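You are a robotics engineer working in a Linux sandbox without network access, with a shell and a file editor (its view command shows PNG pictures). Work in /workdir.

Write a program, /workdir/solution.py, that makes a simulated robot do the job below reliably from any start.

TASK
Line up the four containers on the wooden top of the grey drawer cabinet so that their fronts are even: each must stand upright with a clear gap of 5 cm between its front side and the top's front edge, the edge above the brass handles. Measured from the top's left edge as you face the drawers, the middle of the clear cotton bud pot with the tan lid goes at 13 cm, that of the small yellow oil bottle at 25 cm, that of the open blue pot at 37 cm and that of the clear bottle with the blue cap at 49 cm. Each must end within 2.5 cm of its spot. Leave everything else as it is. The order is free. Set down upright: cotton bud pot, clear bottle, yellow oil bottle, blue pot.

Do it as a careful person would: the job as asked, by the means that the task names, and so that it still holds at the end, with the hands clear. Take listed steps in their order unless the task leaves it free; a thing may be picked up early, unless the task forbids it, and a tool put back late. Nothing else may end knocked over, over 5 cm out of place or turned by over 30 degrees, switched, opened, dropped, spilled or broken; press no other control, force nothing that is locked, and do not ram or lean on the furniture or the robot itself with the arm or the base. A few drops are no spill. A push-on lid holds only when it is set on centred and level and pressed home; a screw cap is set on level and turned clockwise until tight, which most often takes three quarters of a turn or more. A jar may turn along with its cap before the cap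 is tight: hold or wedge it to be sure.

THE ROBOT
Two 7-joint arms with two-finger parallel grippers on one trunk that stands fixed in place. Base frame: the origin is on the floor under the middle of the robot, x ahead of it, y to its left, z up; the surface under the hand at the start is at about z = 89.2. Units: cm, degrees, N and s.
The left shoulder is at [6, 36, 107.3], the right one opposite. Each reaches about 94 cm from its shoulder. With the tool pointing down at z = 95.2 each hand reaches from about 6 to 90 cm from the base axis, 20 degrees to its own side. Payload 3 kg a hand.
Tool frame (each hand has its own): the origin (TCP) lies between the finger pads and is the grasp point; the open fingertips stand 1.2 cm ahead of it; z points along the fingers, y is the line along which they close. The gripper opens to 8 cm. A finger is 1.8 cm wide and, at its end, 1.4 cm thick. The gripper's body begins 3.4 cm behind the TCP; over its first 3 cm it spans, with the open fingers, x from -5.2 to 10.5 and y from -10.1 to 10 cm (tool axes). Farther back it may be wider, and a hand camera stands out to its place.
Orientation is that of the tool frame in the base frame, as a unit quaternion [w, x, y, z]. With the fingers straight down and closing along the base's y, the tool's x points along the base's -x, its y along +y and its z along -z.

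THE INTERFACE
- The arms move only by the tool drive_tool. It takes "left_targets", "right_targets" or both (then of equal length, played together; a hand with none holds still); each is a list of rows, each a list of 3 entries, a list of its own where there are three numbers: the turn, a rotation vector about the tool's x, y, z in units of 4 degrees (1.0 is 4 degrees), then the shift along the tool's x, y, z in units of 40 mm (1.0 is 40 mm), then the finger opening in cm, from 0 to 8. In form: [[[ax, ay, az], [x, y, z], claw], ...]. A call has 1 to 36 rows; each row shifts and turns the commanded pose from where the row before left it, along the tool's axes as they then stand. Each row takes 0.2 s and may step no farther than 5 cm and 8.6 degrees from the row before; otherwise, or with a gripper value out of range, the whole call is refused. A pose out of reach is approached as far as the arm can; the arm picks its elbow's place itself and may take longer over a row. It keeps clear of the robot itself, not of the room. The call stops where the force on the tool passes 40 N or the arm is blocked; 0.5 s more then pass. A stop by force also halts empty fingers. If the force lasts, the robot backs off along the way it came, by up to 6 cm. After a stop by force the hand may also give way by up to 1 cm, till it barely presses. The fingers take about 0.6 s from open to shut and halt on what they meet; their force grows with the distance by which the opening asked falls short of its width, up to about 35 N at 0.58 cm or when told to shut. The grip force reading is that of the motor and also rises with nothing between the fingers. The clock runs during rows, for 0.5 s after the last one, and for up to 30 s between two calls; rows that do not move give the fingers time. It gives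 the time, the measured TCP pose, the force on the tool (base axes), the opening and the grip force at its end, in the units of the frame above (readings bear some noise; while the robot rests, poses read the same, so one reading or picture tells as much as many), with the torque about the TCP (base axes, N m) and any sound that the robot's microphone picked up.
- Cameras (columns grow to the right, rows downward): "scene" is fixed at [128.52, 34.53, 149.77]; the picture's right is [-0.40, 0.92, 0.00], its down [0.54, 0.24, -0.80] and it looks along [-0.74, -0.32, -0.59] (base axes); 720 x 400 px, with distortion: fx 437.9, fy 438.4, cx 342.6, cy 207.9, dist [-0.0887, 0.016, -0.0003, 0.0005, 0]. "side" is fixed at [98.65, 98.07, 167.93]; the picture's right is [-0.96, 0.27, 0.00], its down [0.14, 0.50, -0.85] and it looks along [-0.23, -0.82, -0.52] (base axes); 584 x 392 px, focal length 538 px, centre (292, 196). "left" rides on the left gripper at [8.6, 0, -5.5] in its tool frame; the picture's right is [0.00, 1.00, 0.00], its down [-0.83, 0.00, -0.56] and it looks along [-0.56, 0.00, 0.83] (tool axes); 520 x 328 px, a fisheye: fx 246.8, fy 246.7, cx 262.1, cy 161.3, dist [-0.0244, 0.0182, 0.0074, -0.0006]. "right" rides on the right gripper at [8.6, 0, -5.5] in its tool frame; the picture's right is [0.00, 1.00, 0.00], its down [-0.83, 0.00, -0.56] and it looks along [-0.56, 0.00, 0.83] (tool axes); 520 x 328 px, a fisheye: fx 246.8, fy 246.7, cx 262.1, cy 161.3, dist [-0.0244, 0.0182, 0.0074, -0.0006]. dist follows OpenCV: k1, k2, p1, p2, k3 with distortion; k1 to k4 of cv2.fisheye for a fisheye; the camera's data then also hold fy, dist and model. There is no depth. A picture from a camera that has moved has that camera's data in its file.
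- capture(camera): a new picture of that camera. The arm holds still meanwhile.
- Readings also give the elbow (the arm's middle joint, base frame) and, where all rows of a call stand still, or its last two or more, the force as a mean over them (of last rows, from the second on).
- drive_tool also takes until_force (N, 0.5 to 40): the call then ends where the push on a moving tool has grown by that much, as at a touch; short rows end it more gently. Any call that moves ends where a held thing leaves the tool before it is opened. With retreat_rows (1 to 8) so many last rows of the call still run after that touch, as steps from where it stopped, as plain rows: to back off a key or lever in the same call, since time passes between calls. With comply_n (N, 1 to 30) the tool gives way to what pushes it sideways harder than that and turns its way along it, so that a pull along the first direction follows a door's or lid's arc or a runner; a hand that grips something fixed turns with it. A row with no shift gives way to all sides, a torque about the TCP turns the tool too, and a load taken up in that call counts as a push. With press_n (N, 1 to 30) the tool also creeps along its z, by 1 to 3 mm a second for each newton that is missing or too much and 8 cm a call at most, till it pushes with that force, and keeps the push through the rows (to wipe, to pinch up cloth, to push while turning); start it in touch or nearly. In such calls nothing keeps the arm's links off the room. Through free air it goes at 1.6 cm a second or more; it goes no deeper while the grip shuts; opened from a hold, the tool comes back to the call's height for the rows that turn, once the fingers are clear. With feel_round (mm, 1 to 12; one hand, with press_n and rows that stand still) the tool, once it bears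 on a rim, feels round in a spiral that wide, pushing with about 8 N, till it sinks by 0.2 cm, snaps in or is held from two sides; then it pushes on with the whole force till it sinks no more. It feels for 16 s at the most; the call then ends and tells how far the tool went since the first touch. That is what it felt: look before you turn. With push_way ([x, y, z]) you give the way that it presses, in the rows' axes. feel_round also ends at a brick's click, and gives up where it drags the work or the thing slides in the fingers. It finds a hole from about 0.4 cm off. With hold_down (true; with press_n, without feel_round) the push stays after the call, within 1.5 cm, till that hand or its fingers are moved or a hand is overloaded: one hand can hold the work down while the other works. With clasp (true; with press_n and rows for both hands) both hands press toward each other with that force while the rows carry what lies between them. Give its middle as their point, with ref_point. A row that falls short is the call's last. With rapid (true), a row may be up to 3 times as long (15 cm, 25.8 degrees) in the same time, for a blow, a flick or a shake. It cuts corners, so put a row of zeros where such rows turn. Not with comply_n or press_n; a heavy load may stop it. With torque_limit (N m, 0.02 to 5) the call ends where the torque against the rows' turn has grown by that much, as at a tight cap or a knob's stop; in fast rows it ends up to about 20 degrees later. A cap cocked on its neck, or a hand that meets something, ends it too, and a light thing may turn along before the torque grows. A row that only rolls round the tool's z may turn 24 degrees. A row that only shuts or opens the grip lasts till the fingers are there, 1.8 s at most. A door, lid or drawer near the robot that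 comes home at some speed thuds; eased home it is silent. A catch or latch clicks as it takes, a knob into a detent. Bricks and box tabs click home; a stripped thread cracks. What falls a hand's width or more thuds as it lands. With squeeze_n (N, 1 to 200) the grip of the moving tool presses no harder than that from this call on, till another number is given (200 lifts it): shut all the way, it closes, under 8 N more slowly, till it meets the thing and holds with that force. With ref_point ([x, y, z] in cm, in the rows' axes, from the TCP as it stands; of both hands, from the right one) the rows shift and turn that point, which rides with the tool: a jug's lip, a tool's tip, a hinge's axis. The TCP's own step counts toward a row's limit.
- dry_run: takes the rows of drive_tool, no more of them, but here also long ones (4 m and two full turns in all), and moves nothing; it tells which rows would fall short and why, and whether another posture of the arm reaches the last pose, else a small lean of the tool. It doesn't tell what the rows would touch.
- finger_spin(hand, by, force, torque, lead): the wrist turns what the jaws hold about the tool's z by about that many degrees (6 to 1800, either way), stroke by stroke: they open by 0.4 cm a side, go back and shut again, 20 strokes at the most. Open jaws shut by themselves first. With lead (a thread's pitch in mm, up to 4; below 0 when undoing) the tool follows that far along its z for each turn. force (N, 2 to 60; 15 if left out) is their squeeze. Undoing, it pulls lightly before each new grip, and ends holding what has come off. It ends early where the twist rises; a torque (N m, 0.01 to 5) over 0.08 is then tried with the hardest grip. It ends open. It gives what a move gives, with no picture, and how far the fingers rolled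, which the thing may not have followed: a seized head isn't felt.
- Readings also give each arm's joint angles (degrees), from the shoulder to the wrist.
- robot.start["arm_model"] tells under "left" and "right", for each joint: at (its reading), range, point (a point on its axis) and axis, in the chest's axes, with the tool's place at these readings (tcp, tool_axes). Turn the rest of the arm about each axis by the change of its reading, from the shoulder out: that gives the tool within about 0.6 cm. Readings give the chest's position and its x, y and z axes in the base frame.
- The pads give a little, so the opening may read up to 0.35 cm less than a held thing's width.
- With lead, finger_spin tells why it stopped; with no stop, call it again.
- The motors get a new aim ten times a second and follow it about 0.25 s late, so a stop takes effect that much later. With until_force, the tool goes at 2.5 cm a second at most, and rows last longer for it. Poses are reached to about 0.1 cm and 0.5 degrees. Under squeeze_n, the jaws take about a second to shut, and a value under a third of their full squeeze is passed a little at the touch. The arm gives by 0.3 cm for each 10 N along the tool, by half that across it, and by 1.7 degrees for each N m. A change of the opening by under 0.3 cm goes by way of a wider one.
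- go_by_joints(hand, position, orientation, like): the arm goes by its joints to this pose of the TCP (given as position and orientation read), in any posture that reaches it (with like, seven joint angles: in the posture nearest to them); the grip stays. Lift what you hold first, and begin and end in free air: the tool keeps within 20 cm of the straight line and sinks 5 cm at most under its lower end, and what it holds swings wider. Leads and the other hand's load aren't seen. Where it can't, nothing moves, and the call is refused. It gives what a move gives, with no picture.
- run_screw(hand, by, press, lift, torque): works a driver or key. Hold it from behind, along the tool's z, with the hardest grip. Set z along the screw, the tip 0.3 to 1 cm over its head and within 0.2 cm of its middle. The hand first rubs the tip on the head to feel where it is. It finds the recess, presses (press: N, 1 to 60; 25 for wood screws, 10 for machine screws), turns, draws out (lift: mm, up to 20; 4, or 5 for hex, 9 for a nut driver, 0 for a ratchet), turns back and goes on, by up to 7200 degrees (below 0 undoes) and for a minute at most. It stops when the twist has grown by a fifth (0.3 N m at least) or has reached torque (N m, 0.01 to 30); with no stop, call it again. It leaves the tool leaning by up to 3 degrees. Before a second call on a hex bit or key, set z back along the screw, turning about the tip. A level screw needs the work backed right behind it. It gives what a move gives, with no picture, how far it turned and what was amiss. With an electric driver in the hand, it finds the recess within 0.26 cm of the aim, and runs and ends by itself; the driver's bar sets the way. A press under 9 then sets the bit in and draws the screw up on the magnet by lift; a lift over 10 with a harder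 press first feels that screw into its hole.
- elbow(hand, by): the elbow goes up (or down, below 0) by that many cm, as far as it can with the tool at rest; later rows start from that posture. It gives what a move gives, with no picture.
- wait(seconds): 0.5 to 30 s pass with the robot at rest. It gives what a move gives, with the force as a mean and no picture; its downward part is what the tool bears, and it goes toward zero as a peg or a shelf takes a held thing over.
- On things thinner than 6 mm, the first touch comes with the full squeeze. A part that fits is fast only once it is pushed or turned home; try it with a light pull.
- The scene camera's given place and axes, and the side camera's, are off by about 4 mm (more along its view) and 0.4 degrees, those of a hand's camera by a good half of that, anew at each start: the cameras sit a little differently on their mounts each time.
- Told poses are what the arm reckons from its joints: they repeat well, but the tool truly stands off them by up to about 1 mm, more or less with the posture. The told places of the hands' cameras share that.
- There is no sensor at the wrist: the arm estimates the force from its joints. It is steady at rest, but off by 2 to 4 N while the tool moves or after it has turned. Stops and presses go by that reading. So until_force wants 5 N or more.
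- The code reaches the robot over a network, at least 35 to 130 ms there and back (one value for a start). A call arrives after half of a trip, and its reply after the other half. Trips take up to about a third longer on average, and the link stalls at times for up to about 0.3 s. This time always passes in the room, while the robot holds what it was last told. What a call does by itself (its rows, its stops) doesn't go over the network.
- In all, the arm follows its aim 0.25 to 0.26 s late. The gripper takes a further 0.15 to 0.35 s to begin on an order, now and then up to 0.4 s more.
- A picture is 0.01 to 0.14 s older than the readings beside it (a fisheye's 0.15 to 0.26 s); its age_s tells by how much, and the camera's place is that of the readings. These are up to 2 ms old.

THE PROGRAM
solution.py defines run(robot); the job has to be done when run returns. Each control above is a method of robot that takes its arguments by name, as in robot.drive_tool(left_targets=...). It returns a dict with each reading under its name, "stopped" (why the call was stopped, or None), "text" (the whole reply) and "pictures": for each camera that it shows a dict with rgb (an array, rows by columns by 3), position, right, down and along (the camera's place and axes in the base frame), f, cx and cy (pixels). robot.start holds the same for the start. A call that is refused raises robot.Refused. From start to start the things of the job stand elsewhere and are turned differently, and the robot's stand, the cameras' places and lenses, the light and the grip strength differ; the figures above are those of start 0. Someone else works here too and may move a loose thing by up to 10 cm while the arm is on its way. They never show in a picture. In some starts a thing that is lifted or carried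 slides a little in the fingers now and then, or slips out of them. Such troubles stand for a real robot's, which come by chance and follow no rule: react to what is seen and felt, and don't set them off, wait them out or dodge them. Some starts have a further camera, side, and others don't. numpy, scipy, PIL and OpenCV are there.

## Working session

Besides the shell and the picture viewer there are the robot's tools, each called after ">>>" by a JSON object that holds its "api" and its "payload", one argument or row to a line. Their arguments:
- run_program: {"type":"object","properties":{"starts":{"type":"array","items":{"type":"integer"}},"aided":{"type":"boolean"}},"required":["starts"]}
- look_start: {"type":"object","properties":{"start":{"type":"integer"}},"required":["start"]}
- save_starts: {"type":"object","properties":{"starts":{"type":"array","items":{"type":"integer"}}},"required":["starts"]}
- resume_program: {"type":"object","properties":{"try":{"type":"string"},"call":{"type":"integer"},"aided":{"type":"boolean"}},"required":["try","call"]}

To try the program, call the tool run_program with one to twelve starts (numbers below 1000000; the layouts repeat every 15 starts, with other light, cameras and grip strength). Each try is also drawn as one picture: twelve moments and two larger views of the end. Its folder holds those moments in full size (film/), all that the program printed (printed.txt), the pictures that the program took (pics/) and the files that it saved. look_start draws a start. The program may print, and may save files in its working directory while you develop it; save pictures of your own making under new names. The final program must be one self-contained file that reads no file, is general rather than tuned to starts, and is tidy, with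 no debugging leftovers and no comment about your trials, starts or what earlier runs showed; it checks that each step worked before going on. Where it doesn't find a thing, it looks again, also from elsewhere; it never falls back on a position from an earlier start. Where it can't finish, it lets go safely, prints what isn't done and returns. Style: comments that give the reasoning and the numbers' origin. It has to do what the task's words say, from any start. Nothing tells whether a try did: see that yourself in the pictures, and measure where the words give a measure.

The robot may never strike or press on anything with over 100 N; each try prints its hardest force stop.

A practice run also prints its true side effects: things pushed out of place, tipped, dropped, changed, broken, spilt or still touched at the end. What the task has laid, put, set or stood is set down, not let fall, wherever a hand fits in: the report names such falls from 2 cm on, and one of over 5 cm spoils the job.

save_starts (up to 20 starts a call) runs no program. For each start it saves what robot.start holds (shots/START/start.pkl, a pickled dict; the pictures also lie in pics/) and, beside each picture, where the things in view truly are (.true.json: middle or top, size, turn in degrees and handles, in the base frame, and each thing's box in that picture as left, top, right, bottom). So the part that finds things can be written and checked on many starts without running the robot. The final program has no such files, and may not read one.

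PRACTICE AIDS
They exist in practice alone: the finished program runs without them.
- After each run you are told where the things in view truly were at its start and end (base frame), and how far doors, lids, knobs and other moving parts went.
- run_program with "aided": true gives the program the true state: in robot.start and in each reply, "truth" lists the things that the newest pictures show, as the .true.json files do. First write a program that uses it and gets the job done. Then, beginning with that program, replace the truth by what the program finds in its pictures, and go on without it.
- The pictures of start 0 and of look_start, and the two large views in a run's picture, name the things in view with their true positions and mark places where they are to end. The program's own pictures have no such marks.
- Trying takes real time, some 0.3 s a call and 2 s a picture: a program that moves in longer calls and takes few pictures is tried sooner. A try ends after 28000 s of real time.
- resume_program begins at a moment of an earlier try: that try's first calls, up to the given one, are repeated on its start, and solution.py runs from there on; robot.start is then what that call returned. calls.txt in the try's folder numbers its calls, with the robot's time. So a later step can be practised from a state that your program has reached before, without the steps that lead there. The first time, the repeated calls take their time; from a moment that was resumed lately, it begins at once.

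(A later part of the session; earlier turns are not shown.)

View /workdir/dev/m1.png

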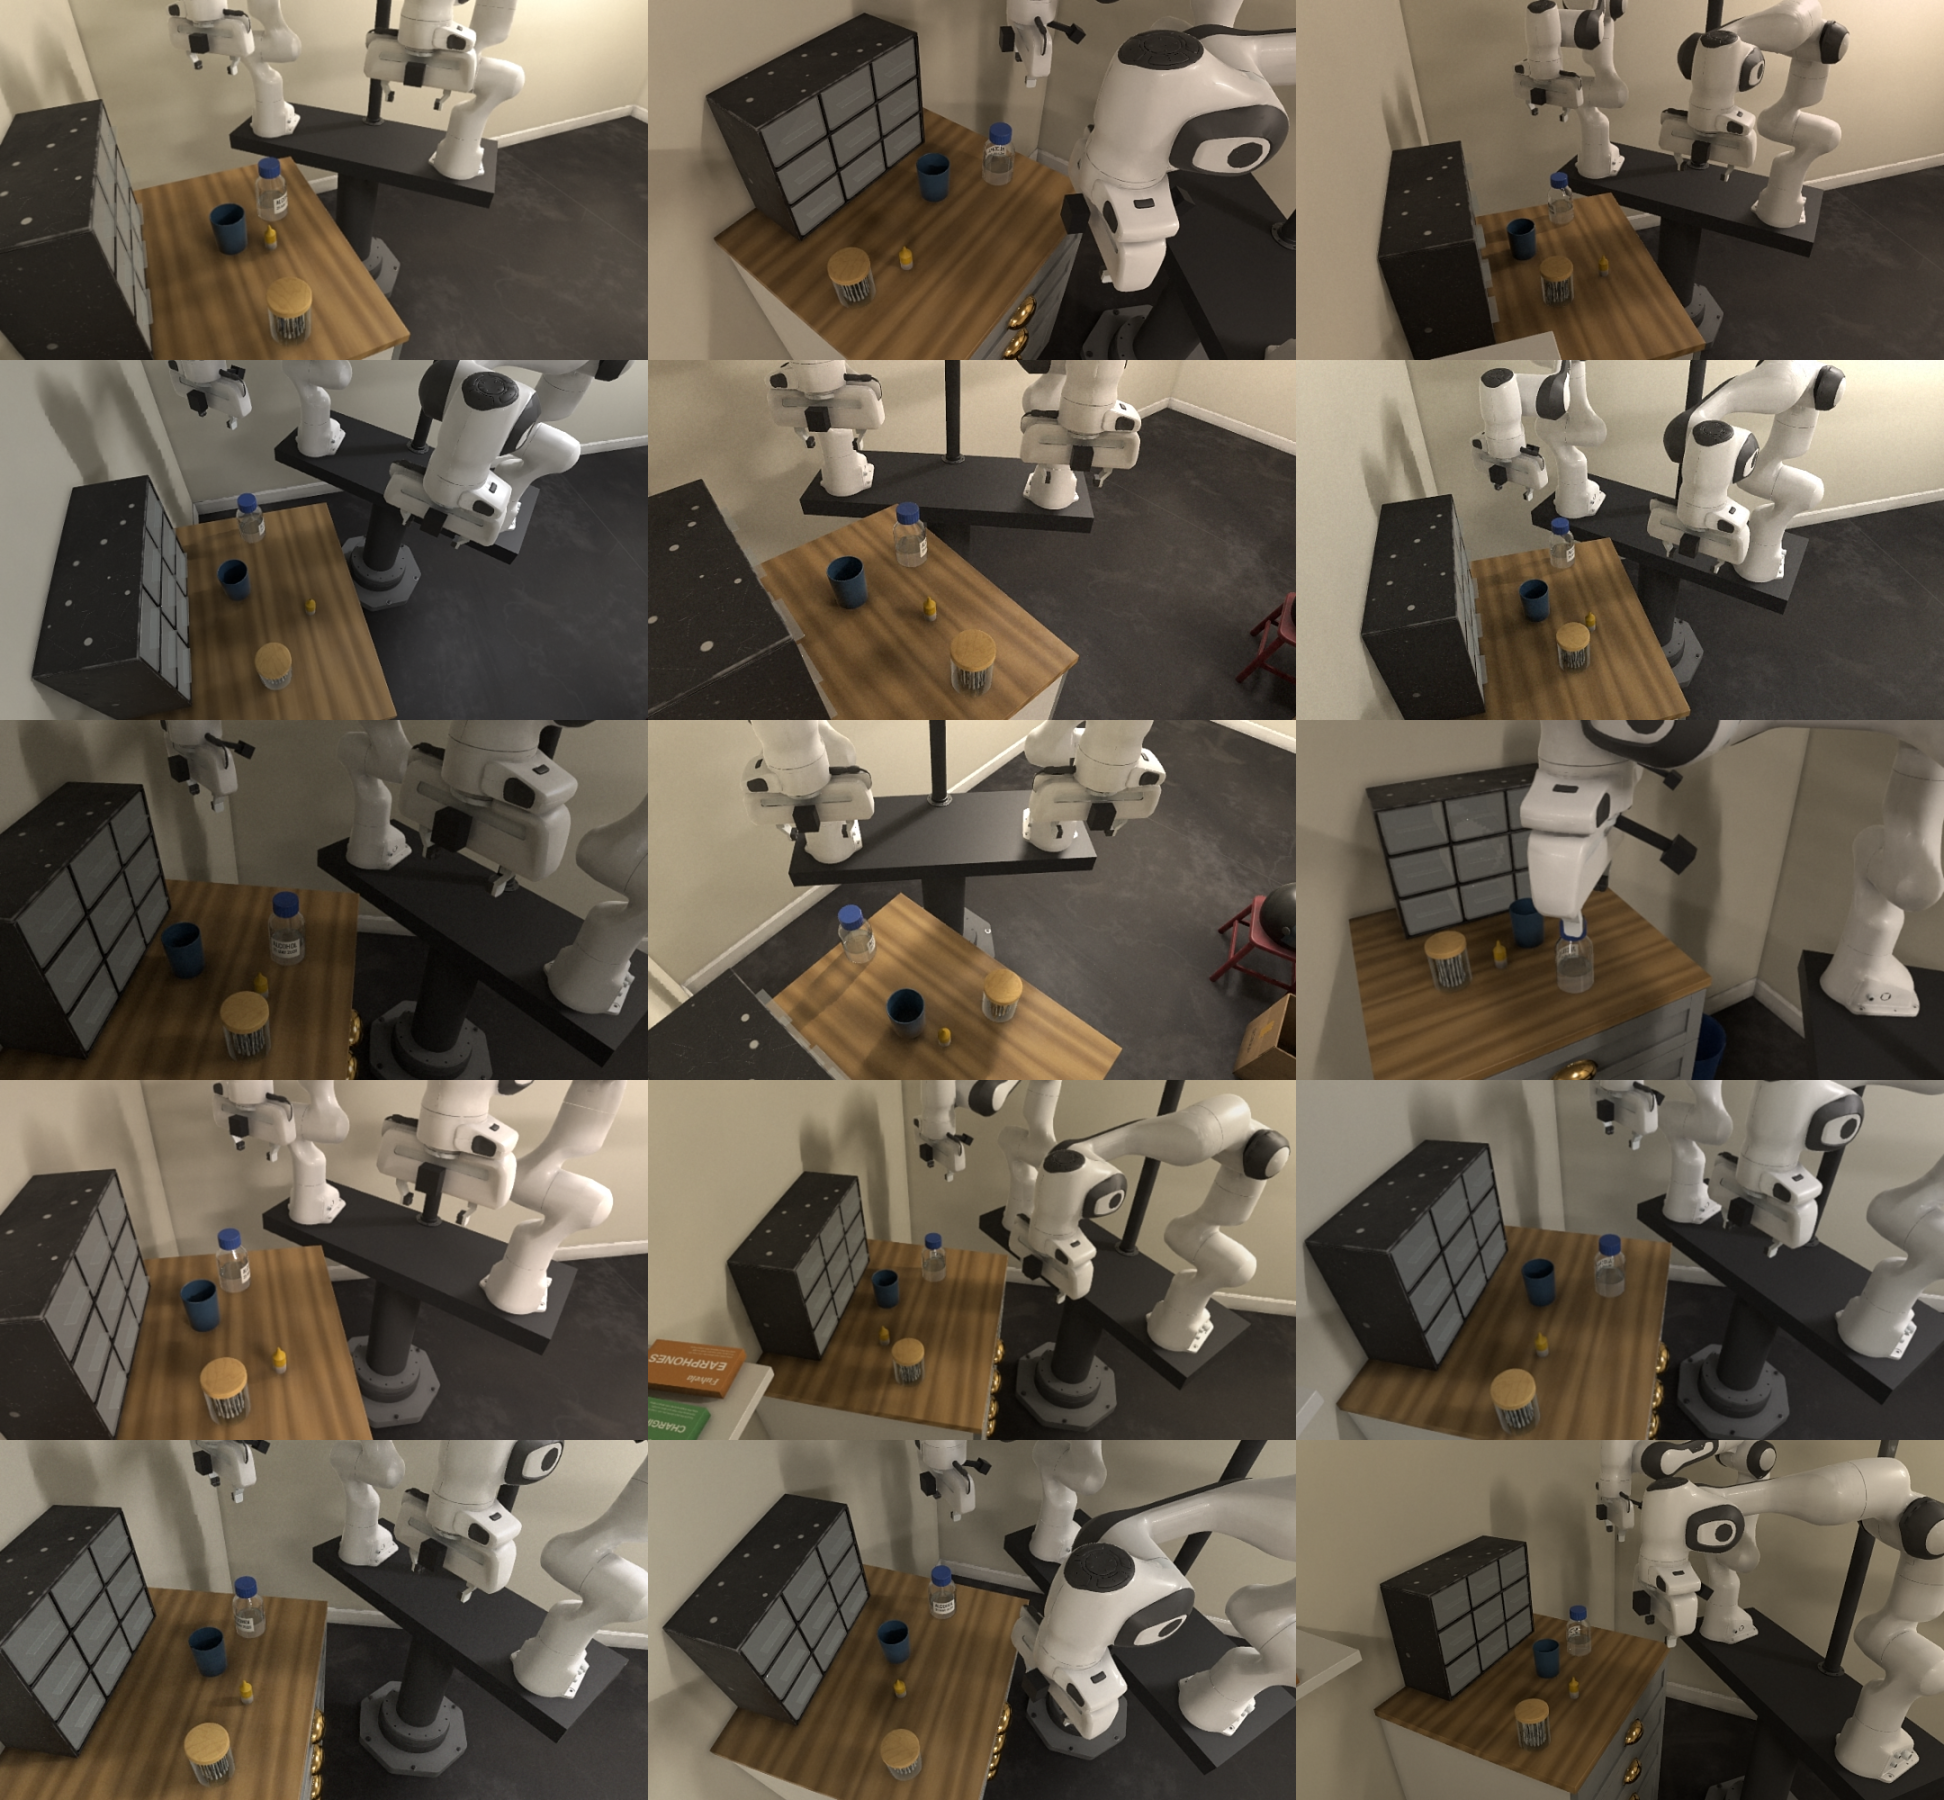

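View /workdir/dev/m2.png

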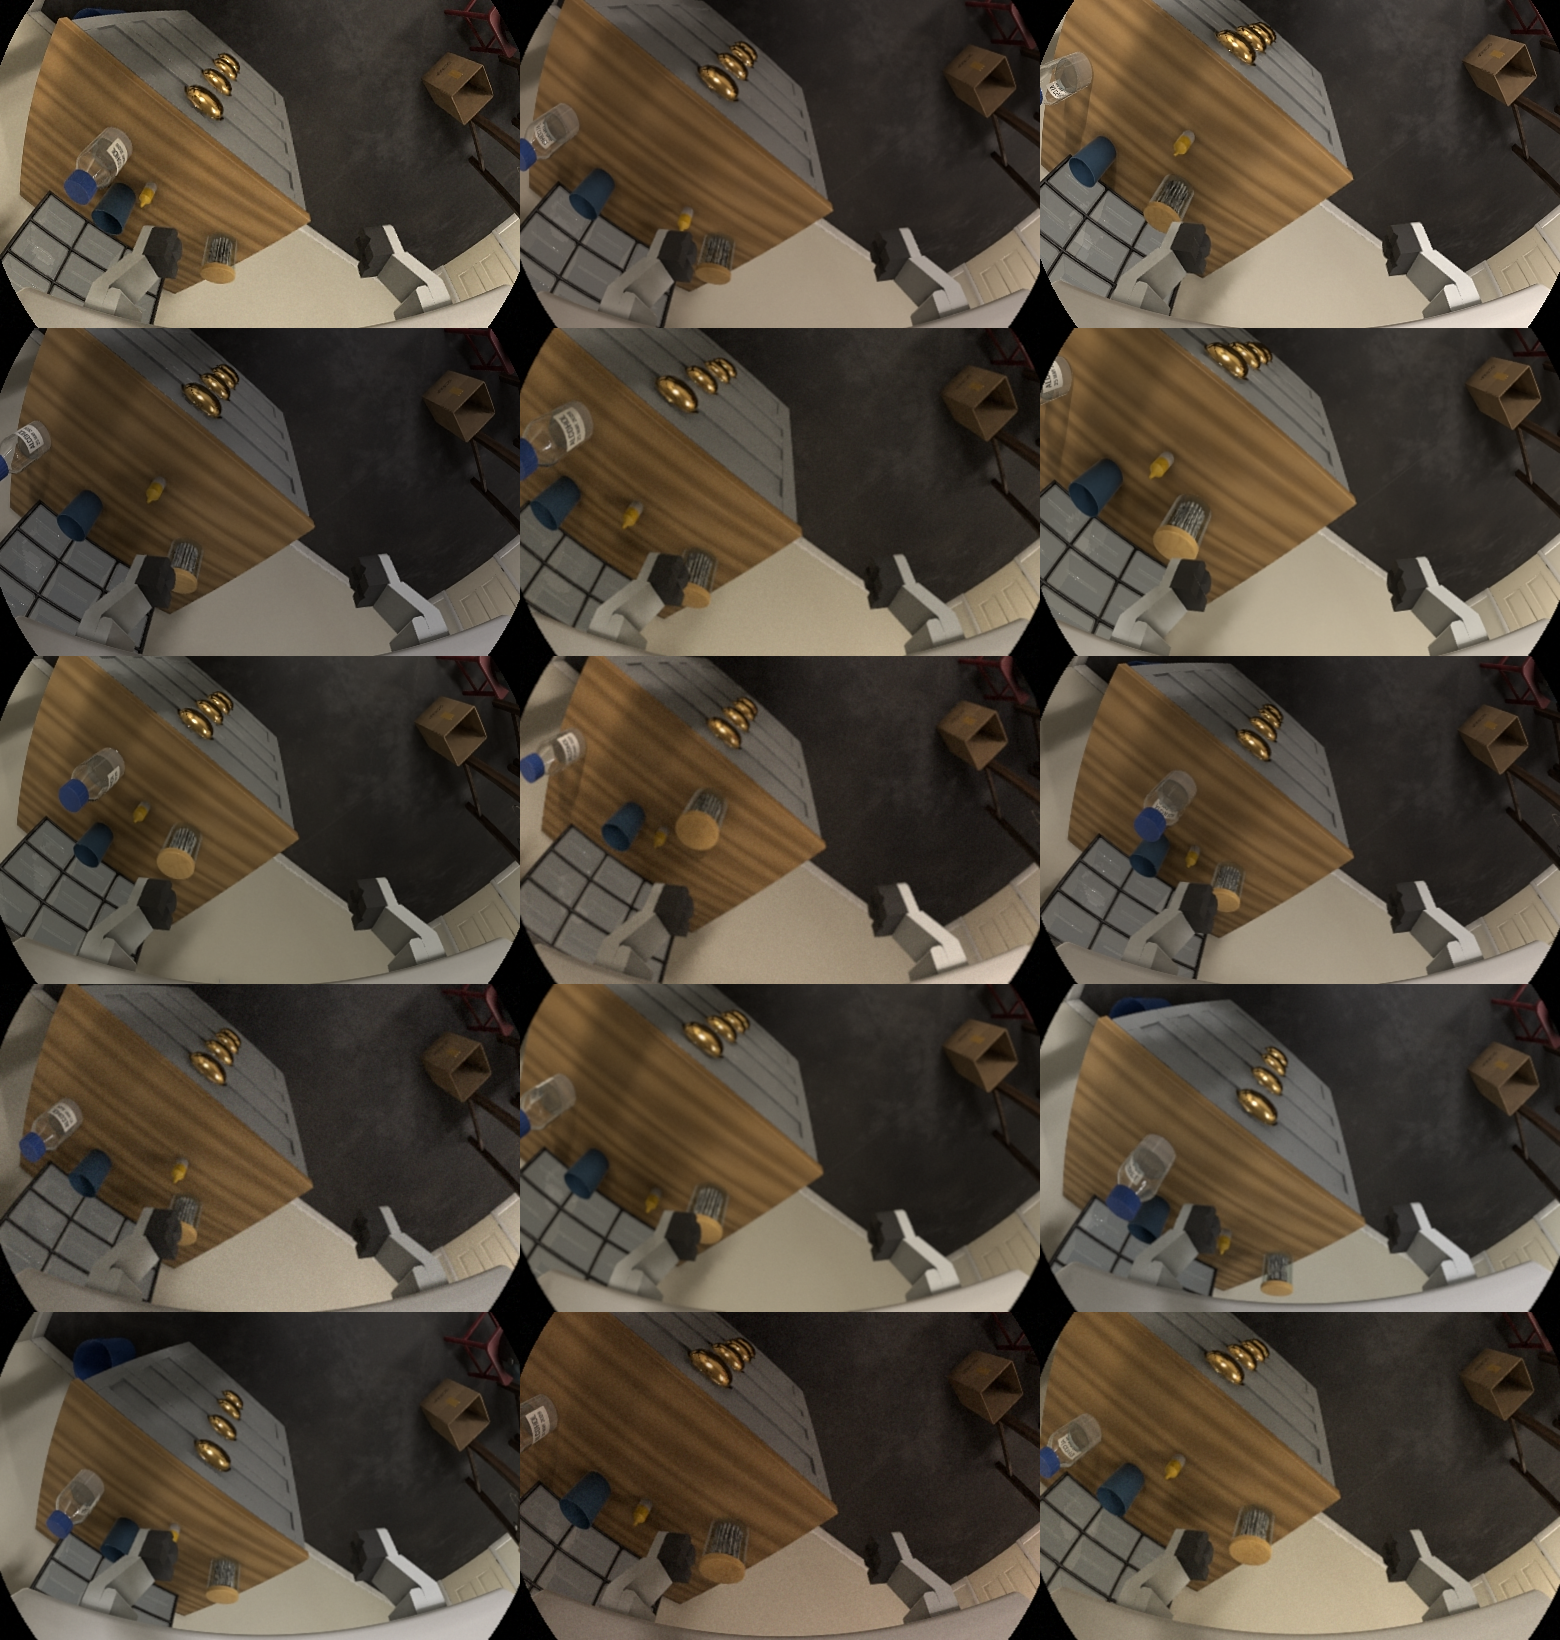

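```bash
cd /workdir; cat > dev/tab.py <<'E'
import json,glob,pickle,numpy as np,sys,os
def truth(s):
    T={}
    for f in glob.glob(f'/workdir/shots/{s}/pics/*.true.json'):
        for t in json.load(open(f))['things']: T[t['name']]=t
    return T
if __name__=='__main__':
  for s in sorted(int(x) for x in os.listdir('shots')):
    T=truth(s); d=pickle.load(open(f'shots/{s}/start.pkl','rb'))
    top=T['spares cabinet top']; c=np.array(top['centre'][:2]); a=np.radians(top['yaw'])
    v=np.array([np.cos(a),np.sin(a)]); u=np.array([np.sin(a),-np.cos(a)])
    o=c-29*v-31*u
    print(s,'top',top['centre'],top['size'],top['yaw'],top['foot_top_z'],'corner',o.round(1),list(d['pictures']),d['left_position'],d['right_position'],d['chest position'])
    for n in ['cotton bud pot','yellow oil bottle','blue tool pot','cleaning alcohol bottle','cap','top right parts cabinet drawer']:
        if n in T:
            t=T[n];p=np.array(t['centre'][:2])-o
            print('    ',n[:14].ljust(14),t['centre'],'uv',round(p@u,1),round(p@v,1),t.get('size'),t.get('yaw'))
    print('    others',[n for n in T if 'drawer' not in n and n not in ['cotton bud pot','yellow oil bottle','blue tool pot','cleaning alcohol bottle','cap','spares cabinet top']], {c:(p['rgb'].shape,p['f']) for c,p in d['pictures'].items()})
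E
python3 dev/tab.py
```

```text
0 top [85.4, -7.6, 88.1] [58.0, 62.0, 2.2] -45.0 [87.0, 89.2] corner [86.8 34.8] ['scene', 'right', 'left', 'side'] [56.64, 24.88, 118.3] [58.07, -19.68, 119.38] [0.01, 0.02, 107.3]
     cotton bud pot [93.8, 15.2, 93.9] uv 8.9 18.8 [7.4, 7.4, 9.5] 41.0
     yellow oil bot [77.4, 2.7, 92.2] uv 29.4 16.1 [2.4, 2.4, 6.0] 101.0
     blue tool pot  [80.0, -5.3, 93.5] uv 33.2 23.6 [7.2, 7.0, 8.5] -157.0
     cleaning alcoh [67.4, -2.0, 96.0] uv 39.8 12.3 [7.0, 7.0, 13.6] 176.0
     cap            [67.4, -2.0, 102.1] uv 39.8 12.3 [4.7, 4.7, 2.6] 176.0
     top right part [90.8, -31.2, 112.5] uv 43.9 49.5 None None
    others [] {'scene': ((400, 720, 3), 437.9), 'right': ((328, 520, 3), 246.8), 'left': ((328, 520, 3), 246.8), 'side': ((392, 584, 3), 538.5)}
1 top [78.3, -7.6, 88.1] [58.0, 62.0, 2.2] -45.0 [87.0, 89.2] corner [79.7 34.8] ['scene', 'right', 'left', 'side'] [53.95, 24.92, 117.15] [53.28, -18.98, 116.54] [0.01, 0.01, 107.31]
     cotton bud pot [89.7, 10.7, 93.9] uv 10.0 24.1 [7.4, 7.4, 9.5] -136.0
     yellow oil bot [80.0, 5.7, 92.2] uv 20.4 20.8 [2.4, 2.4, 6.0] -160.0
     blue tool pot  [72.7, -13.6, 93.5] uv 39.2 29.3 [7.2, 7.0, 8.5] 18.0
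     cleaning alcoh [57.8, -16.5, 96.0] uv 51.8 20.8 [7.0, 7.0, 13.6] 5.0
     cap            [57.8, -16.5, 102.1] uv 51.8 20.8 [4.7, 4.7, 2.6] 5.0
     top right part [83.7, -31.3, 112.5] uv 43.9 49.6 None None
    others [] {'scene': ((400, 720, 3), 518.4), 'right': ((328, 520, 3), 246.8), 'left': ((328, 520, 3), 246.8), 'side': ((392, 584, 3), 373.4)}
2 top [81.9, -11.1, 88.1] [58.0, 62.0, 2.2] -45.0 [87.0, 89.2] corner [83.3 31.3] ['scene', 'right', 'left', 'side'] [63.97, 21.45, 118.62] [53.62, -24.53, 118.9] [0.01, 0.0, 107.29]
     cotton bud pot [85.7, -3.5, 93.9] uv 22.9 26.3 [7.4, 7.4, 9.5] -50.0
     yellow oil bot [74.0, 2.3, 92.2] uv 27.1 13.9 [2.4, 2.4, 6.0] -118.0
     blue tool pot  [76.1, -20.1, 93.5] uv 41.5 31.3 [7.2, 7.0, 8.5] 8.0
     cleaning alcoh [58.6, -19.2, 96.0] uv 53.2 18.3 [7.0, 7.0, 13.6] 51.0
     cap            [58.6, -19.2, 102.1] uv 53.2 18.3 [4.7, 4.7, 2.6] 51.0
     top right part [87.3, -34.8, 112.5] uv 43.9 49.6 None None
    others [] {'scene': ((400, 720, 3), 518.4), 'right': ((328, 520, 3), 246.8), 'left': ((328, 520, 3), 246.8), 'side': ((392, 584, 3), 538.5)}
3 top [85.4, -7.6, 88.1] [58.0, 62.0, 2.2] -45.0 [87.0, 89.2] corner [86.8 34.8] ['scene', 'right', 'left', 'side'] [62.63, 24.33, 118.68] [59.73, -29.91, 121.19] [0.0, 0.01, 107.3]
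     cotton bud pot [93.1, 8.3, 93.9] uv 14.3 23.2 [7.4, 7.4, 9.5] -144.0
     yellow oil bot [76.1, 6.4, 92.2] uv 27.7 12.5 [2.4, 2.4, 6.0] -155.0
     blue tool pot  [81.0, -12.4, 93.5] uv 37.5 29.3 [7.2, 7.0, 8.5] 18.0
     cleaning alcoh [64.6, -20.1, 96.0] uv 54.5 23.1 [7.0, 7.0, 13.6] -145.0
     cap            [64.6, -20.1, 102.1] uv 54.5 23.1 [4.7, 4.7, 2.6] -145.0
     top right part [90.8, -31.3, 112.5] uv 43.9 49.6 None None
    others [] {'scene': ((400, 720, 3), 408.7), 'right': ((328, 520, 3), 246.8), 'left': ((328, 520, 3), 246.8), 'side': ((392, 584, 3), 538.5)}
4 top [78.4, -7.6, 88.1] [58.0, 62.0, 2.2] -45.0 [87.0, 89.2] corner [79.8 34.8] ['scene', 'right', 'left', 'side'] [58.37, 31.06, 113.64] [58.53, -13.36, 118.67] [-0.03, -0.01, 107.29]
     cotton bud pot [86.6, 15.4, 93.9] uv 8.9 18.5 [7.4, 7.4, 9.5] -26.0
     yellow oil bot [73.7, 6.0, 92.2] uv 24.7 16.1 [2.4, 2.4, 6.0] -138.0
     blue tool pot  [70.4, -11.1, 93.5] uv 39.1 25.8 [7.2, 7.0, 8.5] 140.0
     cleaning alcoh [57.1, -0.8, 96.0] uv 41.3 9.1 [7.0, 7.0, 13.6] -173.0
     cap            [57.1, -0.8, 102.1] uv 41.3 9.1 [4.7, 4.7, 2.6] -173.0
     top right part [83.7, -31.2, 112.5] uv 43.9 49.4 None None
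    others [] {'scene': ((400, 720, 3), 459.3), 'right': ((328, 520, 3), 246.8), 'left': ((328, 520, 3), 246.8), 'side': ((392, 584, 3), 538.5)}
5 top [74.8, -4.1, 88.1] [58.0, 62.0, 2.2] -45.0 [87.0, 89.2] corner [76.2 38.3] ['scene', 'right', 'left', 'side'] [60.29, 29.01, 115.84] [58.66, -18.68, 116.66] [-0.0, -0.01, 107.3]
     cotton bud pot [77.4, 10.0, 93.9] uv 19.2 20.9 [7.4, 7.4, 9.5] -64.0
     yellow oil bot [67.0, 8.1, 92.2] uv 27.9 14.9 [2.4, 2.4, 6.0] 86.0
     blue tool pot  [69.4, -6.5, 93.5] uv 36.5 26.9 [7.2, 7.0, 8.5] -159.0
     cleaning alcoh [49.4, -11.7, 96.0] uv 54.3 16.4 [7.0, 7.0, 13.6] -165.0
     cap            [49.4, -11.7, 102.1] uv 54.3 16.4 [4.7, 4.7, 2.6] -165.0
     top right part [80.2, -27.7, 112.5] uv 43.9 49.5 None None
    others [] {'scene': ((400, 720, 3), 518.4), 'right': ((328, 520, 3), 246.8), 'left': ((328, 520, 3), 246.8), 'side': ((392, 584, 3), 538.5)}
6 top [78.3, -7.6, 88.1] [58.0, 62.0, 2.2] -45.0 [87.0, 89.2] corner [79.7 34.8] ['scene', 'right', 'left', 'side'] [55.48, 26.97, 123.63] [65.27, -22.05, 117.54] [-0.02, 0.02, 107.31]
     cotton bud pot [78.8, 10.7, 93.9] uv 17.7 16.4 [7.4, 7.4, 9.5] 156.0
     yellow oil bot [71.2, 3.0, 92.2] uv 28.5 16.5 [2.4, 2.4, 6.0] 165.0
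     blue tool pot  [78.7, -11.8, 93.5] uv 33.7 32.3 [7.2, 7.0, 8.5] 151.0
     cleaning alcoh [61.3, -2.6, 96.0] uv 39.5 13.4 [7.0, 7.0, 13.6] 136.0
     cap            [61.3, -2.6, 102.1] uv 39.5 13.4 [4.7, 4.7, 2.6] 136.0
     top right part [83.7, -31.3, 112.5] uv 43.9 49.6 None None
    others [] {'scene': ((400, 720, 3), 508.1), 'right': ((328, 520, 3), 246.8), 'left': ((328, 520, 3), 246.8), 'side': ((392, 584, 3), 538.5)}
7 top [81.9, -11.1, 88.1] [58.0, 62.0, 2.2] -45.0 [87.0, 89.2] corner [83.3 31.3] ['scene', 'right', 'left', 'side'] [57.02, 21.63, 123.64] [52.64, -23.55, 122.11] [0.02, -0.01, 107.3]
     cotton bud pot [72.1, 7.8, 93.9] uv 24.6 8.7 [7.4, 7.4, 9.5] -67.0
     yellow oil bot [78.7, -4.0, 92.2] uv 28.2 21.7 [2.4, 2.4, 6.0] -28.0
     blue tool pot  [74.5, -10.9, 93.5] uv 36.1 23.6 [7.2, 7.0, 8.5] 154.0
     cleaning alcoh [56.4, -21.5, 96.0] uv 56.4 18.3 [7.0, 7.0, 13.6] -178.0
     cap            [56.4, -21.5, 102.1] uv 56.4 18.3 [4.7, 4.7, 2.6] -178.0
     top right part [87.3, -34.8, 112.5] uv 43.9 49.6 None None
    others [] {'scene': ((400, 720, 3), 474.4), 'right': ((328, 520, 3), 246.8), 'left': ((328, 520, 3), 246.8), 'side': ((392, 584, 3), 538.5)}
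8 top [81.9, -11.2, 88.1] [58.0, 62.0, 2.2] -45.0 [87.0, 89.2] corner [83.3 31.2] ['scene', 'right', 'left', 'side'] [54.44, 19.6, 122.81] [60.59, -19.98, 118.54] [0.0, 0.02, 107.27]
     cotton bud pot [87.8, 2.8, 93.9] uv 16.9 23.3 [7.4, 7.4, 9.5] 20.0
     yellow oil bot [81.0, -4.5, 92.2] uv 26.9 23.6 [2.4, 2.4, 6.0] -159.0
     blue tool pot  [79.1, -14.3, 93.5] uv 35.2 29.2 [7.2, 7.0, 8.5] 115.0
     cleaning alcoh [64.8, -3.5, 96.0] uv 37.6 11.5 [7.0, 7.0, 13.6] 55.0
     cap            [64.8, -3.5, 102.1] uv 37.6 11.5 [4.7, 4.7, 2.6] 55.0
     top right part [87.2, -34.8, 112.5] uv 43.9 49.4 None None
    others [] {'scene': ((400, 720, 3), 518.4), 'right': ((328, 520, 3), 246.8), 'left': ((328, 520, 3), 246.8), 'side': ((392, 584, 3), 538.5)}
9 top [78.4, -7.6, 88.1] [58.0, 62.0, 2.2] -45.0 [87.0, 89.2] corner [79.8 34.8] ['scene', 'right', 'left', 'side'] [52.58, 24.06, 120.52] [48.45, -17.93, 117.53] [-0.01, 0.01, 107.31]
     cotton bud pot [84.8, 7.0, 93.9] uv 16.2 23.2 [7.4, 7.4, 9.5] 19.0
     yellow oil bot [73.0, 8.4, 92.2] uv 23.5 13.9 [2.4, 2.4, 6.0] -140.0
     blue tool pot  [73.1, -12.4, 93.5] uv 38.1 28.6 [7.2, 7.0, 8.5] -71.0
     cleaning alcoh [60.7, -15.6, 96.0] uv 49.2 22.1 [7.0, 7.0, 13.6] -146.0
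     cap            [60.7, -15.6, 102.1] uv 49.2 22.1 [4.7, 4.7, 2.6] -146.0
     top right part [83.7, -31.2, 112.5] uv 43.9 49.4 None None
    others [] {'scene': ((400, 720, 3), 470.3), 'right': ((328, 520, 3), 246.8), 'left': ((328, 520, 3), 246.8), 'side': ((392, 584, 3), 538.5)}
10 top [78.4, -7.6, 88.1] [58.0, 62.0, 2.2] -45.0 [87.0, 89.2] corner [79.8 34.8] ['scene', 'right', 'left', 'side'] [59.79, 27.61, 116.77] [52.73, -22.59, 118.41] [0.01, -0.0, 107.3]
     cotton bud pot [85.3, 13.3, 93.9] uv 11.3 19.1 [7.4, 7.4, 9.5] 37.0
     yellow oil bot [85.3, 0.8, 92.2] uv 20.2 27.9 [2.4, 2.4, 6.0] -46.0
     blue tool pot  [77.4, -12.4, 93.5] uv 35.1 31.7 [7.2, 7.0, 8.5] -104.0
     cleaning alcoh [60.7, -14.0, 96.0] uv 48.0 21.0 [7.0, 7.0, 13.6] -60.0
     cap            [60.7, -14.0, 102.1] uv 48.0 21.0 [4.7, 4.7, 2.6] -60.0
     top right part [83.7, -31.2, 112.5] uv 43.9 49.4 None None
    others [] {'scene': ((400, 720, 3), 518.4), 'right': ((328, 520, 3), 246.8), 'left': ((328, 520, 3), 246.8), 'side': ((392, 584, 3), 538.5)}
11 top [78.4, -7.6, 88.1] [58.0, 62.0, 2.2] -45.0 [87.0, 89.2] corner [79.8 34.8] ['scene', 'right', 'left', 'side'] [46.92, 21.34, 114.0] [49.18, -14.64, 120.48] [0.0, 0.0, 107.3]
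     cotton bud pot [92.3, 15.5, 93.9] uv 4.8 22.5 [7.4, 7.4, 9.5] -156.0
     yellow oil bot [82.0, 4.7, 92.2] uv 19.8 22.8 [2.4, 2.4, 6.0] -6.0
     blue tool pot  [74.5, -10.1, 93.5] uv 35.5 28.0 [7.2, 7.0, 8.5] 13.0
     cleaning alcoh [59.9, -3.4, 96.0] uv 41.1 12.9 [7.0, 7.0, 13.6] -2.0
     cap            [59.9, -3.4, 102.1] uv 41.1 12.9 [4.7, 4.7, 2.6] -2.0
     top right part [83.7, -31.2, 112.5] uv 43.9 49.4 None None
    others [] {'scene': ((400, 720, 3), 481.8), 'right': ((328, 520, 3), 246.8), 'left': ((328, 520, 3), 246.8), 'side': ((392, 584, 3), 538.5)}
12 top [85.4, -7.6, 88.1] [58.0, 62.0, 2.2] -45.0 [87.0, 89.2] corner [86.8 34.8] ['scene', 'right', 'left', 'side'] [47.08, 23.69, 117.77] [61.17, -21.58, 120.85] [-0.02, 0.01, 107.31]
     cotton bud pot [88.9, 14.7, 93.9] uv 12.8 15.7 [7.4, 7.4, 9.5] 148.0
     yellow oil bot [76.0, 5.1, 92.2] uv 28.7 13.4 [2.4, 2.4, 6.0] -93.0
     blue tool pot  [77.3, -7.5, 93.5] uv 36.7 23.2 [7.2, 7.0, 8.5] -142.0
     cleaning alcoh [64.3, -12.1, 96.0] uv 49.1 17.3 [7.0, 7.0, 13.6] 114.0
     cap            [64.3, -12.1, 102.1] uv 49.1 17.3 [4.7, 4.7, 2.6] 114.0
     top right part [90.8, -31.2, 112.5] uv 43.9 49.5 None None
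    others [] {'scene': ((400, 720, 3), 471.1), 'right': ((328, 520, 3), 246.8), 'left': ((328, 520, 3), 246.8), 'side': ((392, 584, 3), 538.5)}
13 top [78.4, -7.6, 88.1] [58.0, 62.0, 2.2] -45.0 [87.0, 89.2] corner [79.8 34.8] ['scene', 'right', 'left', 'side'] [59.73, 24.95, 113.57] [53.2, -23.76, 116.65] [0.02, 0.02, 107.28]
     cotton bud pot [83.9, 15.7, 93.9] uv 10.6 16.4 [7.4, 7.4, 9.5] 151.0
     yellow oil bot [78.1, 0.6, 92.2] uv 25.4 23.0 [2.4, 2.4, 6.0] 30.0
     blue tool pot  [74.4, -10.2, 93.5] uv 35.7 28.0 [7.2, 7.0, 8.5] 92.0
     cleaning alcoh [58.3, -16.9, 96.0] uv 51.8 21.4 [7.0, 7.0, 13.6] 162.0
     cap            [58.3, -16.9, 102.1] uv 51.8 21.4 [4.7, 4.7, 2.6] 162.0
     top right part [83.7, -31.2, 112.5] uv 43.9 49.4 None None
    others [] {'scene': ((400, 720, 3), 438.4), 'right': ((328, 520, 3), 246.8), 'left': ((328, 520, 3), 246.8), 'side': ((392, 584, 3), 538.5)}
14 top [81.9, -11.2, 88.1] [58.0, 62.0, 2.2] -45.0 [87.0, 89.2] corner [83.3 31.2] ['scene', 'right', 'left', 'side'] [62.67, 23.77, 118.1] [52.2, -27.67, 121.27] [-0.01, -0.01, 107.29]
     cotton bud pot [88.0, 15.1, 93.9] uv 8.1 14.7 [7.4, 7.4, 9.5] 178.0
     yellow oil bot [74.7, 2.2, 92.2] uv 26.6 14.4 [2.4, 2.4, 6.0] 66.0
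     blue tool pot  [78.4, -11.0, 93.5] uv 33.3 26.4 [7.2, 7.0, 8.5] 34.0
     cleaning alcoh [67.0, -18.2, 96.0] uv 46.5 23.4 [7.0, 7.0, 13.6] 27.0
     cap            [67.0, -18.2, 102.1] uv 46.5 23.4 [4.7, 4.7, 2.6] 27.0
     top right part [87.2, -34.8, 112.5] uv 43.9 49.4 None None
    others [] {'scene': ((400, 720, 3), 518.4), 'right': ((328, 520, 3), 246.8), 'left': ((328, 520, 3), 246.8), 'side': ((392, 584, 3), 472.3)}
15 top [85.4, -7.6, 88.1] [58.0, 62.0, 2.2] -45.0 [87.0, 89.2] corner [86.8 34.8] ['scene', 'right', 'left', 'side'] [53.14, 22.06, 119.66] [58.14, -14.67, 116.94] [0.0, -0.0, 107.3]
     cotton bud pot [93.8, 15.2, 93.9] uv 8.9 18.8 [7.4, 7.4, 9.5] 41.0
     yellow oil bot [77.4, 2.7, 92.2] uv 29.4 16.1 [2.4, 2.4, 6.0] 101.0
     blue tool pot  [80.0, -5.3, 93.5] uv 33.2 23.6 [7.2, 7.0, 8.5] -157.0
     cleaning alcoh [67.4, -2.0, 96.0] uv 39.8 12.3 [7.0, 7.0, 13.6] 176.0
     cap            [67.4, -2.0, 102.1] uv 39.8 12.3 [4.7, 4.7, 2.6] 176.0
     top right part [90.8, -31.2, 112.5] uv 43.9 49.5 None None
    others [] {'scene': ((400, 720, 3), 375.9), 'right': ((328, 520, 3), 246.8), 'left': ((328, 520, 3), 246.8), 'side': ((392, 584, 3), 538.5)}
16 top [78.4, -7.6, 88.1] [58.0, 62.0, 2.2] -45.0 [87.0, 89.2] corner [79.8 34.8] ['scene', 'right', 'left', 'side'] [59.49, 20.56, 122.2] [56.56, -19.02, 116.07] [-0.01, -0.0, 107.29]
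     cotton bud pot [89.7, 10.7, 93.9] uv 10.1 24.1 [7.4, 7.4, 9.5] -136.0
     yellow oil bot [80.0, 5.8, 92.2] uv 20.4 20.7 [2.4, 2.4, 6.0] -160.0
     blue tool pot  [72.7, -13.5, 93.5] uv 39.2 29.1 [7.2, 7.0, 8.5] 18.0
     cleaning alcoh [57.8, -16.5, 96.0] uv 51.9 20.7 [7.0, 7.0, 13.6] 5.0
     cap            [57.8, -16.5, 102.1] uv 51.9 20.7 [4.7, 4.7, 2.6] 5.0
     top right part [83.7, -31.2, 112.5] uv 43.9 49.4 None None
    others [] {'scene': ((400, 720, 3), 518.4), 'right': ((328, 520, 3), 246.8), 'left': ((328, 520, 3), 246.8), 'side': ((392, 584, 3), 463.5)}
17 top [81.9, -11.1, 88.1] [58.0, 62.0, 2.2] -45.0 [87.0, 89.2] corner [83.3 31.3] ['scene', 'right', 'left', 'side'] [51.1, 23.56, 118.9] [59.35, -32.19, 111.38] [-0.0, 0.0, 107.32]
     cotton bud pot [85.7, -3.5, 93.9] uv 22.9 26.3 [7.4, 7.4, 9.5] -50.0
     yellow oil bot [74.0, 2.3, 92.2] uv 27.1 13.9 [2.4, 2.4, 6.0] -118.0
     blue tool pot  [76.1, -20.1, 93.5] uv 41.5 31.3 [7.2, 7.0, 8.5] 8.0
     cleaning alcoh [58.6, -19.2, 96.0] uv 53.2 18.3 [7.0, 7.0, 13.6] 51.0
     cap            [58.6, -19.2, 102.1] uv 53.2 18.3 [4.7, 4.7, 2.6] 51.0
     top right part [87.3, -34.8, 112.5] uv 43.9 49.6 None None
    others [] {'scene': ((400, 720, 3), 442.5), 'right': ((328, 520, 3), 246.8), 'left': ((328, 520, 3), 246.8), 'side': ((392, 584, 3), 538.5)}
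18 top [85.4, -7.6, 88.1] [58.0, 62.0, 2.2] -45.0 [87.0, 89.2] corner [86.8 34.8] ['scene', 'right', 'left', 'side'] [48.22, 22.12, 114.69] [64.3, -25.32, 116.79] [-0.01, -0.0, 107.3]
     cotton bud pot [93.1, 8.3, 93.9] uv 14.3 23.2 [7.4, 7.4, 9.5] -144.0
     yellow oil bot [76.1, 6.4, 92.2] uv 27.7 12.5 [2.4, 2.4, 6.0] -155.0
     blue tool pot  [81.0, -12.3, 93.5] uv 37.4 29.2 [7.2, 7.0, 8.5] 18.0
     cleaning alcoh [64.6, -20.1, 96.0] uv 54.5 23.1 [7.0, 7.0, 13.6] -145.0
     cap            [64.6, -20.1, 102.1] uv 54.5 23.1 [4.7, 4.7, 2.6] -145.0
     top right part [90.8, -31.2, 112.5] uv 43.9 49.5 None None
    others [] {'scene': ((400, 720, 3), 507.9), 'right': ((328, 520, 3), 246.8), 'left': ((328, 520, 3), 246.8), 'side': ((392, 584, 3), 538.5)}
19 top [78.4, -7.6, 88.1] [58.0, 62.0, 2.2] -45.0 [87.0, 89.2] corner [79.8 34.8] ['scene', 'right', 'left', 'side'] [49.07, 28.19, 118.82] [66.01, -17.08, 113.2] [0.01, 0.0, 107.29]
     cotton bud pot [86.6, 15.4, 93.9] uv 8.9 18.5 [7.4, 7.4, 9.5] -26.0
     yellow oil bot [73.7, 6.0, 92.2] uv 24.7 16.1 [2.4, 2.4, 6.0] -138.0
     blue tool pot  [70.4, -11.1, 93.5] uv 39.1 25.8 [7.2, 7.0, 8.5] 140.0
     cleaning alcoh [57.1, -0.8, 96.0] uv 41.3 9.1 [7.0, 7.0, 13.6] -173.0
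     cap            [57.1, -0.8, 102.1] uv 41.3 9.1 [4.7, 4.7, 2.6] -173.0
     top right part [83.7, -31.2, 112.5] uv 43.9 49.4 None None
    others [] {'scene': ((400, 720, 3), 479.0), 'right': ((328, 520, 3), 246.8), 'left': ((328, 520, 3), 246.8), 'side': ((392, 584, 3), 538.5)}
```

View /workdir/dev/m3.png

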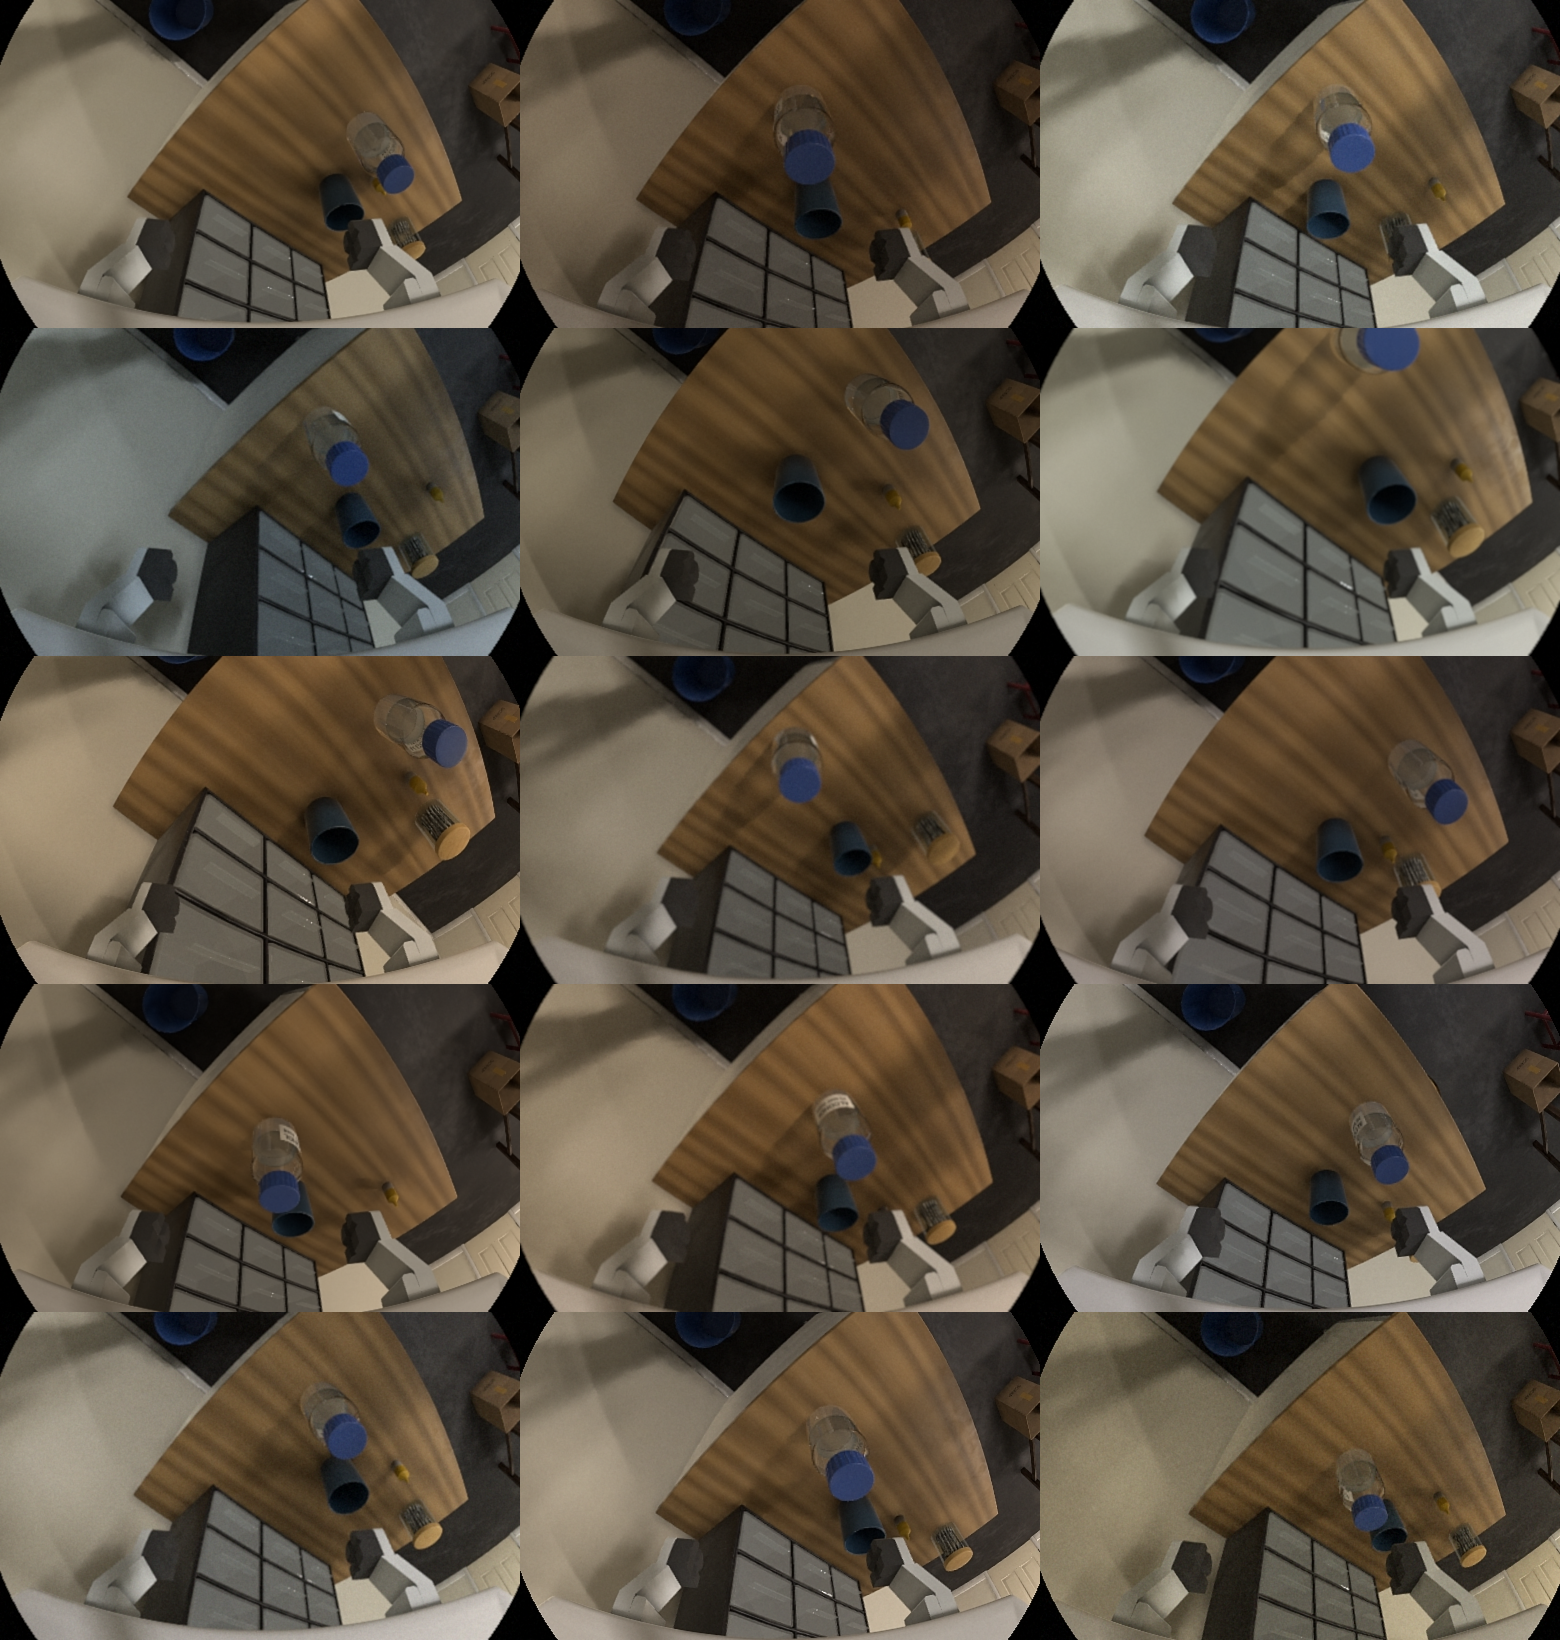

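```bash
cd /workdir; cat > solution.py <<'E'
import numpy as np, pickle, time
from scipy.spatial.transform import Rotation as Rot, Slerp

def tool(yaw, tilt):
    return Rot.from_euler('z', yaw, degrees=True) * Rot.from_euler('y', 180 - tilt, degrees=True)

class A:
    def __init__(s, robot):
        s.r = robot; s.last = robot.start; s.pics = []
    def pose(s, h):
        q = s.last[h + '_orientation']
        return np.array(s.last[h + '_position']), Rot.from_quat([q[1], q[2], q[3], q[0]])
    def rows(s, h, p1, R1, grip, step=3.0):
        p, R = s.pose(h)
        n = int(max(1, np.ceil(np.linalg.norm(p1 - p) / step), np.ceil(np.degrees((R.inv() * R1).magnitude()) / 7)))
        sl = Slerp([0, 1], Rot.concatenate([R, R1])); rows = []; pp, RR = p, R
        for k in range(1, n + 1):
            pn = p + (p1 - p) * k / n; Rn = sl(k / n)
            rows.append([(np.degrees((RR.inv() * Rn).as_rotvec()) / 4).tolist(), (RR.inv().apply(pn - pp) / 4).tolist(), grip])
            pp, RR = pn, Rn
        return rows
    def go(s, h, p1, R1, grip, step=3.0, **kw):
        p1 = np.array(p1, float)
        rows = s.rows(h, p1, R1, grip, step)
        t = time.time()
        for i in range(0, len(rows), 36):
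            s.last = s.r.drive_tool(**{h + '_targets': rows[i:i + 36]}, **kw)
        p, R = s.pose(h)
        print('go', h, p1.round(2), 'err', (p - p1).round(2), np.degrees((R.inv() * R1).magnitude()).round(2), s.last['stopped'], 'F', s.last[h + '_wrist_force'], 'w', s.last[h + '_width'], s.last[h + '_gripper_force'], s.last[h + '_joint angles'], 't', s.last['t'], list(s.last['pictures']), round(time.time() - t, 1))
    def cap(s, c):
        r = s.r.capture(camera=c); s.pics.append((c, r)); return r

def run(robot):
    a = A(robot)
    print(dir(robot))
    tr = robot.start['truth']
    print(type(tr))
    T = {t['name']: t for t in (tr['things'] if isinstance(tr, dict) else tr)}
    top = T['spares cabinet top']; c = np.array(top['centre'][:2]); an = np.radians(top['yaw'])
    v = np.array([np.cos(an), np.sin(an)]); u = np.array([np.sin(an), -np.cos(an)]); o = c - 29 * v - 31 * u
    P = lambda uu, vv, z: np.array([*(o + uu * u + vv * v), 89.2 + z])
    r = robot.dry_run(left_targets=a.rows('left', np.array([100., 10, 100]), tool(-10, 0), 8, 100))
    print(r)
    r = robot.dry_run(left_targets=a.rows('left', np.array([70., 10, 110]), tool(-10, 0), 8, 100))
    print(r)
    a.go('left', P(20, 0, 36), tool(-45, 0), 8)
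    print({k: v for k, v in a.last.items() if k not in ('pictures', 'truth')})
    r = a.cap('left')
    print({k: v for k, v in r.items() if k not in ('pictures', 'truth')})
    for n, h in (('cotton bud pot', 9.5), ('yellow oil bottle', 9), ('blue tool pot', 9), ('cleaning alcohol bottle', 14.2)):
        p = np.array([*T[n]['centre'][:2], 89.2 + h + 8])
        d = p[:2] - [6, 36]; yaw = np.degrees(np.arctan2(d[1], d[0]))
        p[:2] -= 5 * d / np.linalg.norm(d)
        a.go('left', p + [0, 0, 6], tool(yaw, 35), 8)
        a.cap('left')
        a.go('left', p + [0, 0, 3], tool(yaw, 25), 8)
        a.cap('left')
    a.cap('scene'); a.cap('side')
    a.go('left', P(12, -8, 20), tool(-45, 45), 8)
    a.go('left', P(12, -2, 12), tool(-45, 45), 8)
    a.cap('left'); a.cap('scene'); a.cap('side')
    a.go('left', P(30, 2, 10), tool(-45, 40), 8)
    a.cap('left'); a.cap('scene'); a.cap('side')
    a.go('left', P(30, 2, 10), tool(-45, 40), 0)
    a.go('left', P(30, 2, 10), tool(-45, 40), 0)
    a.cap('left')
    pickle.dump(a.pics, open('pics.pkl', 'wb'))
E
```

```text
(no output)
```

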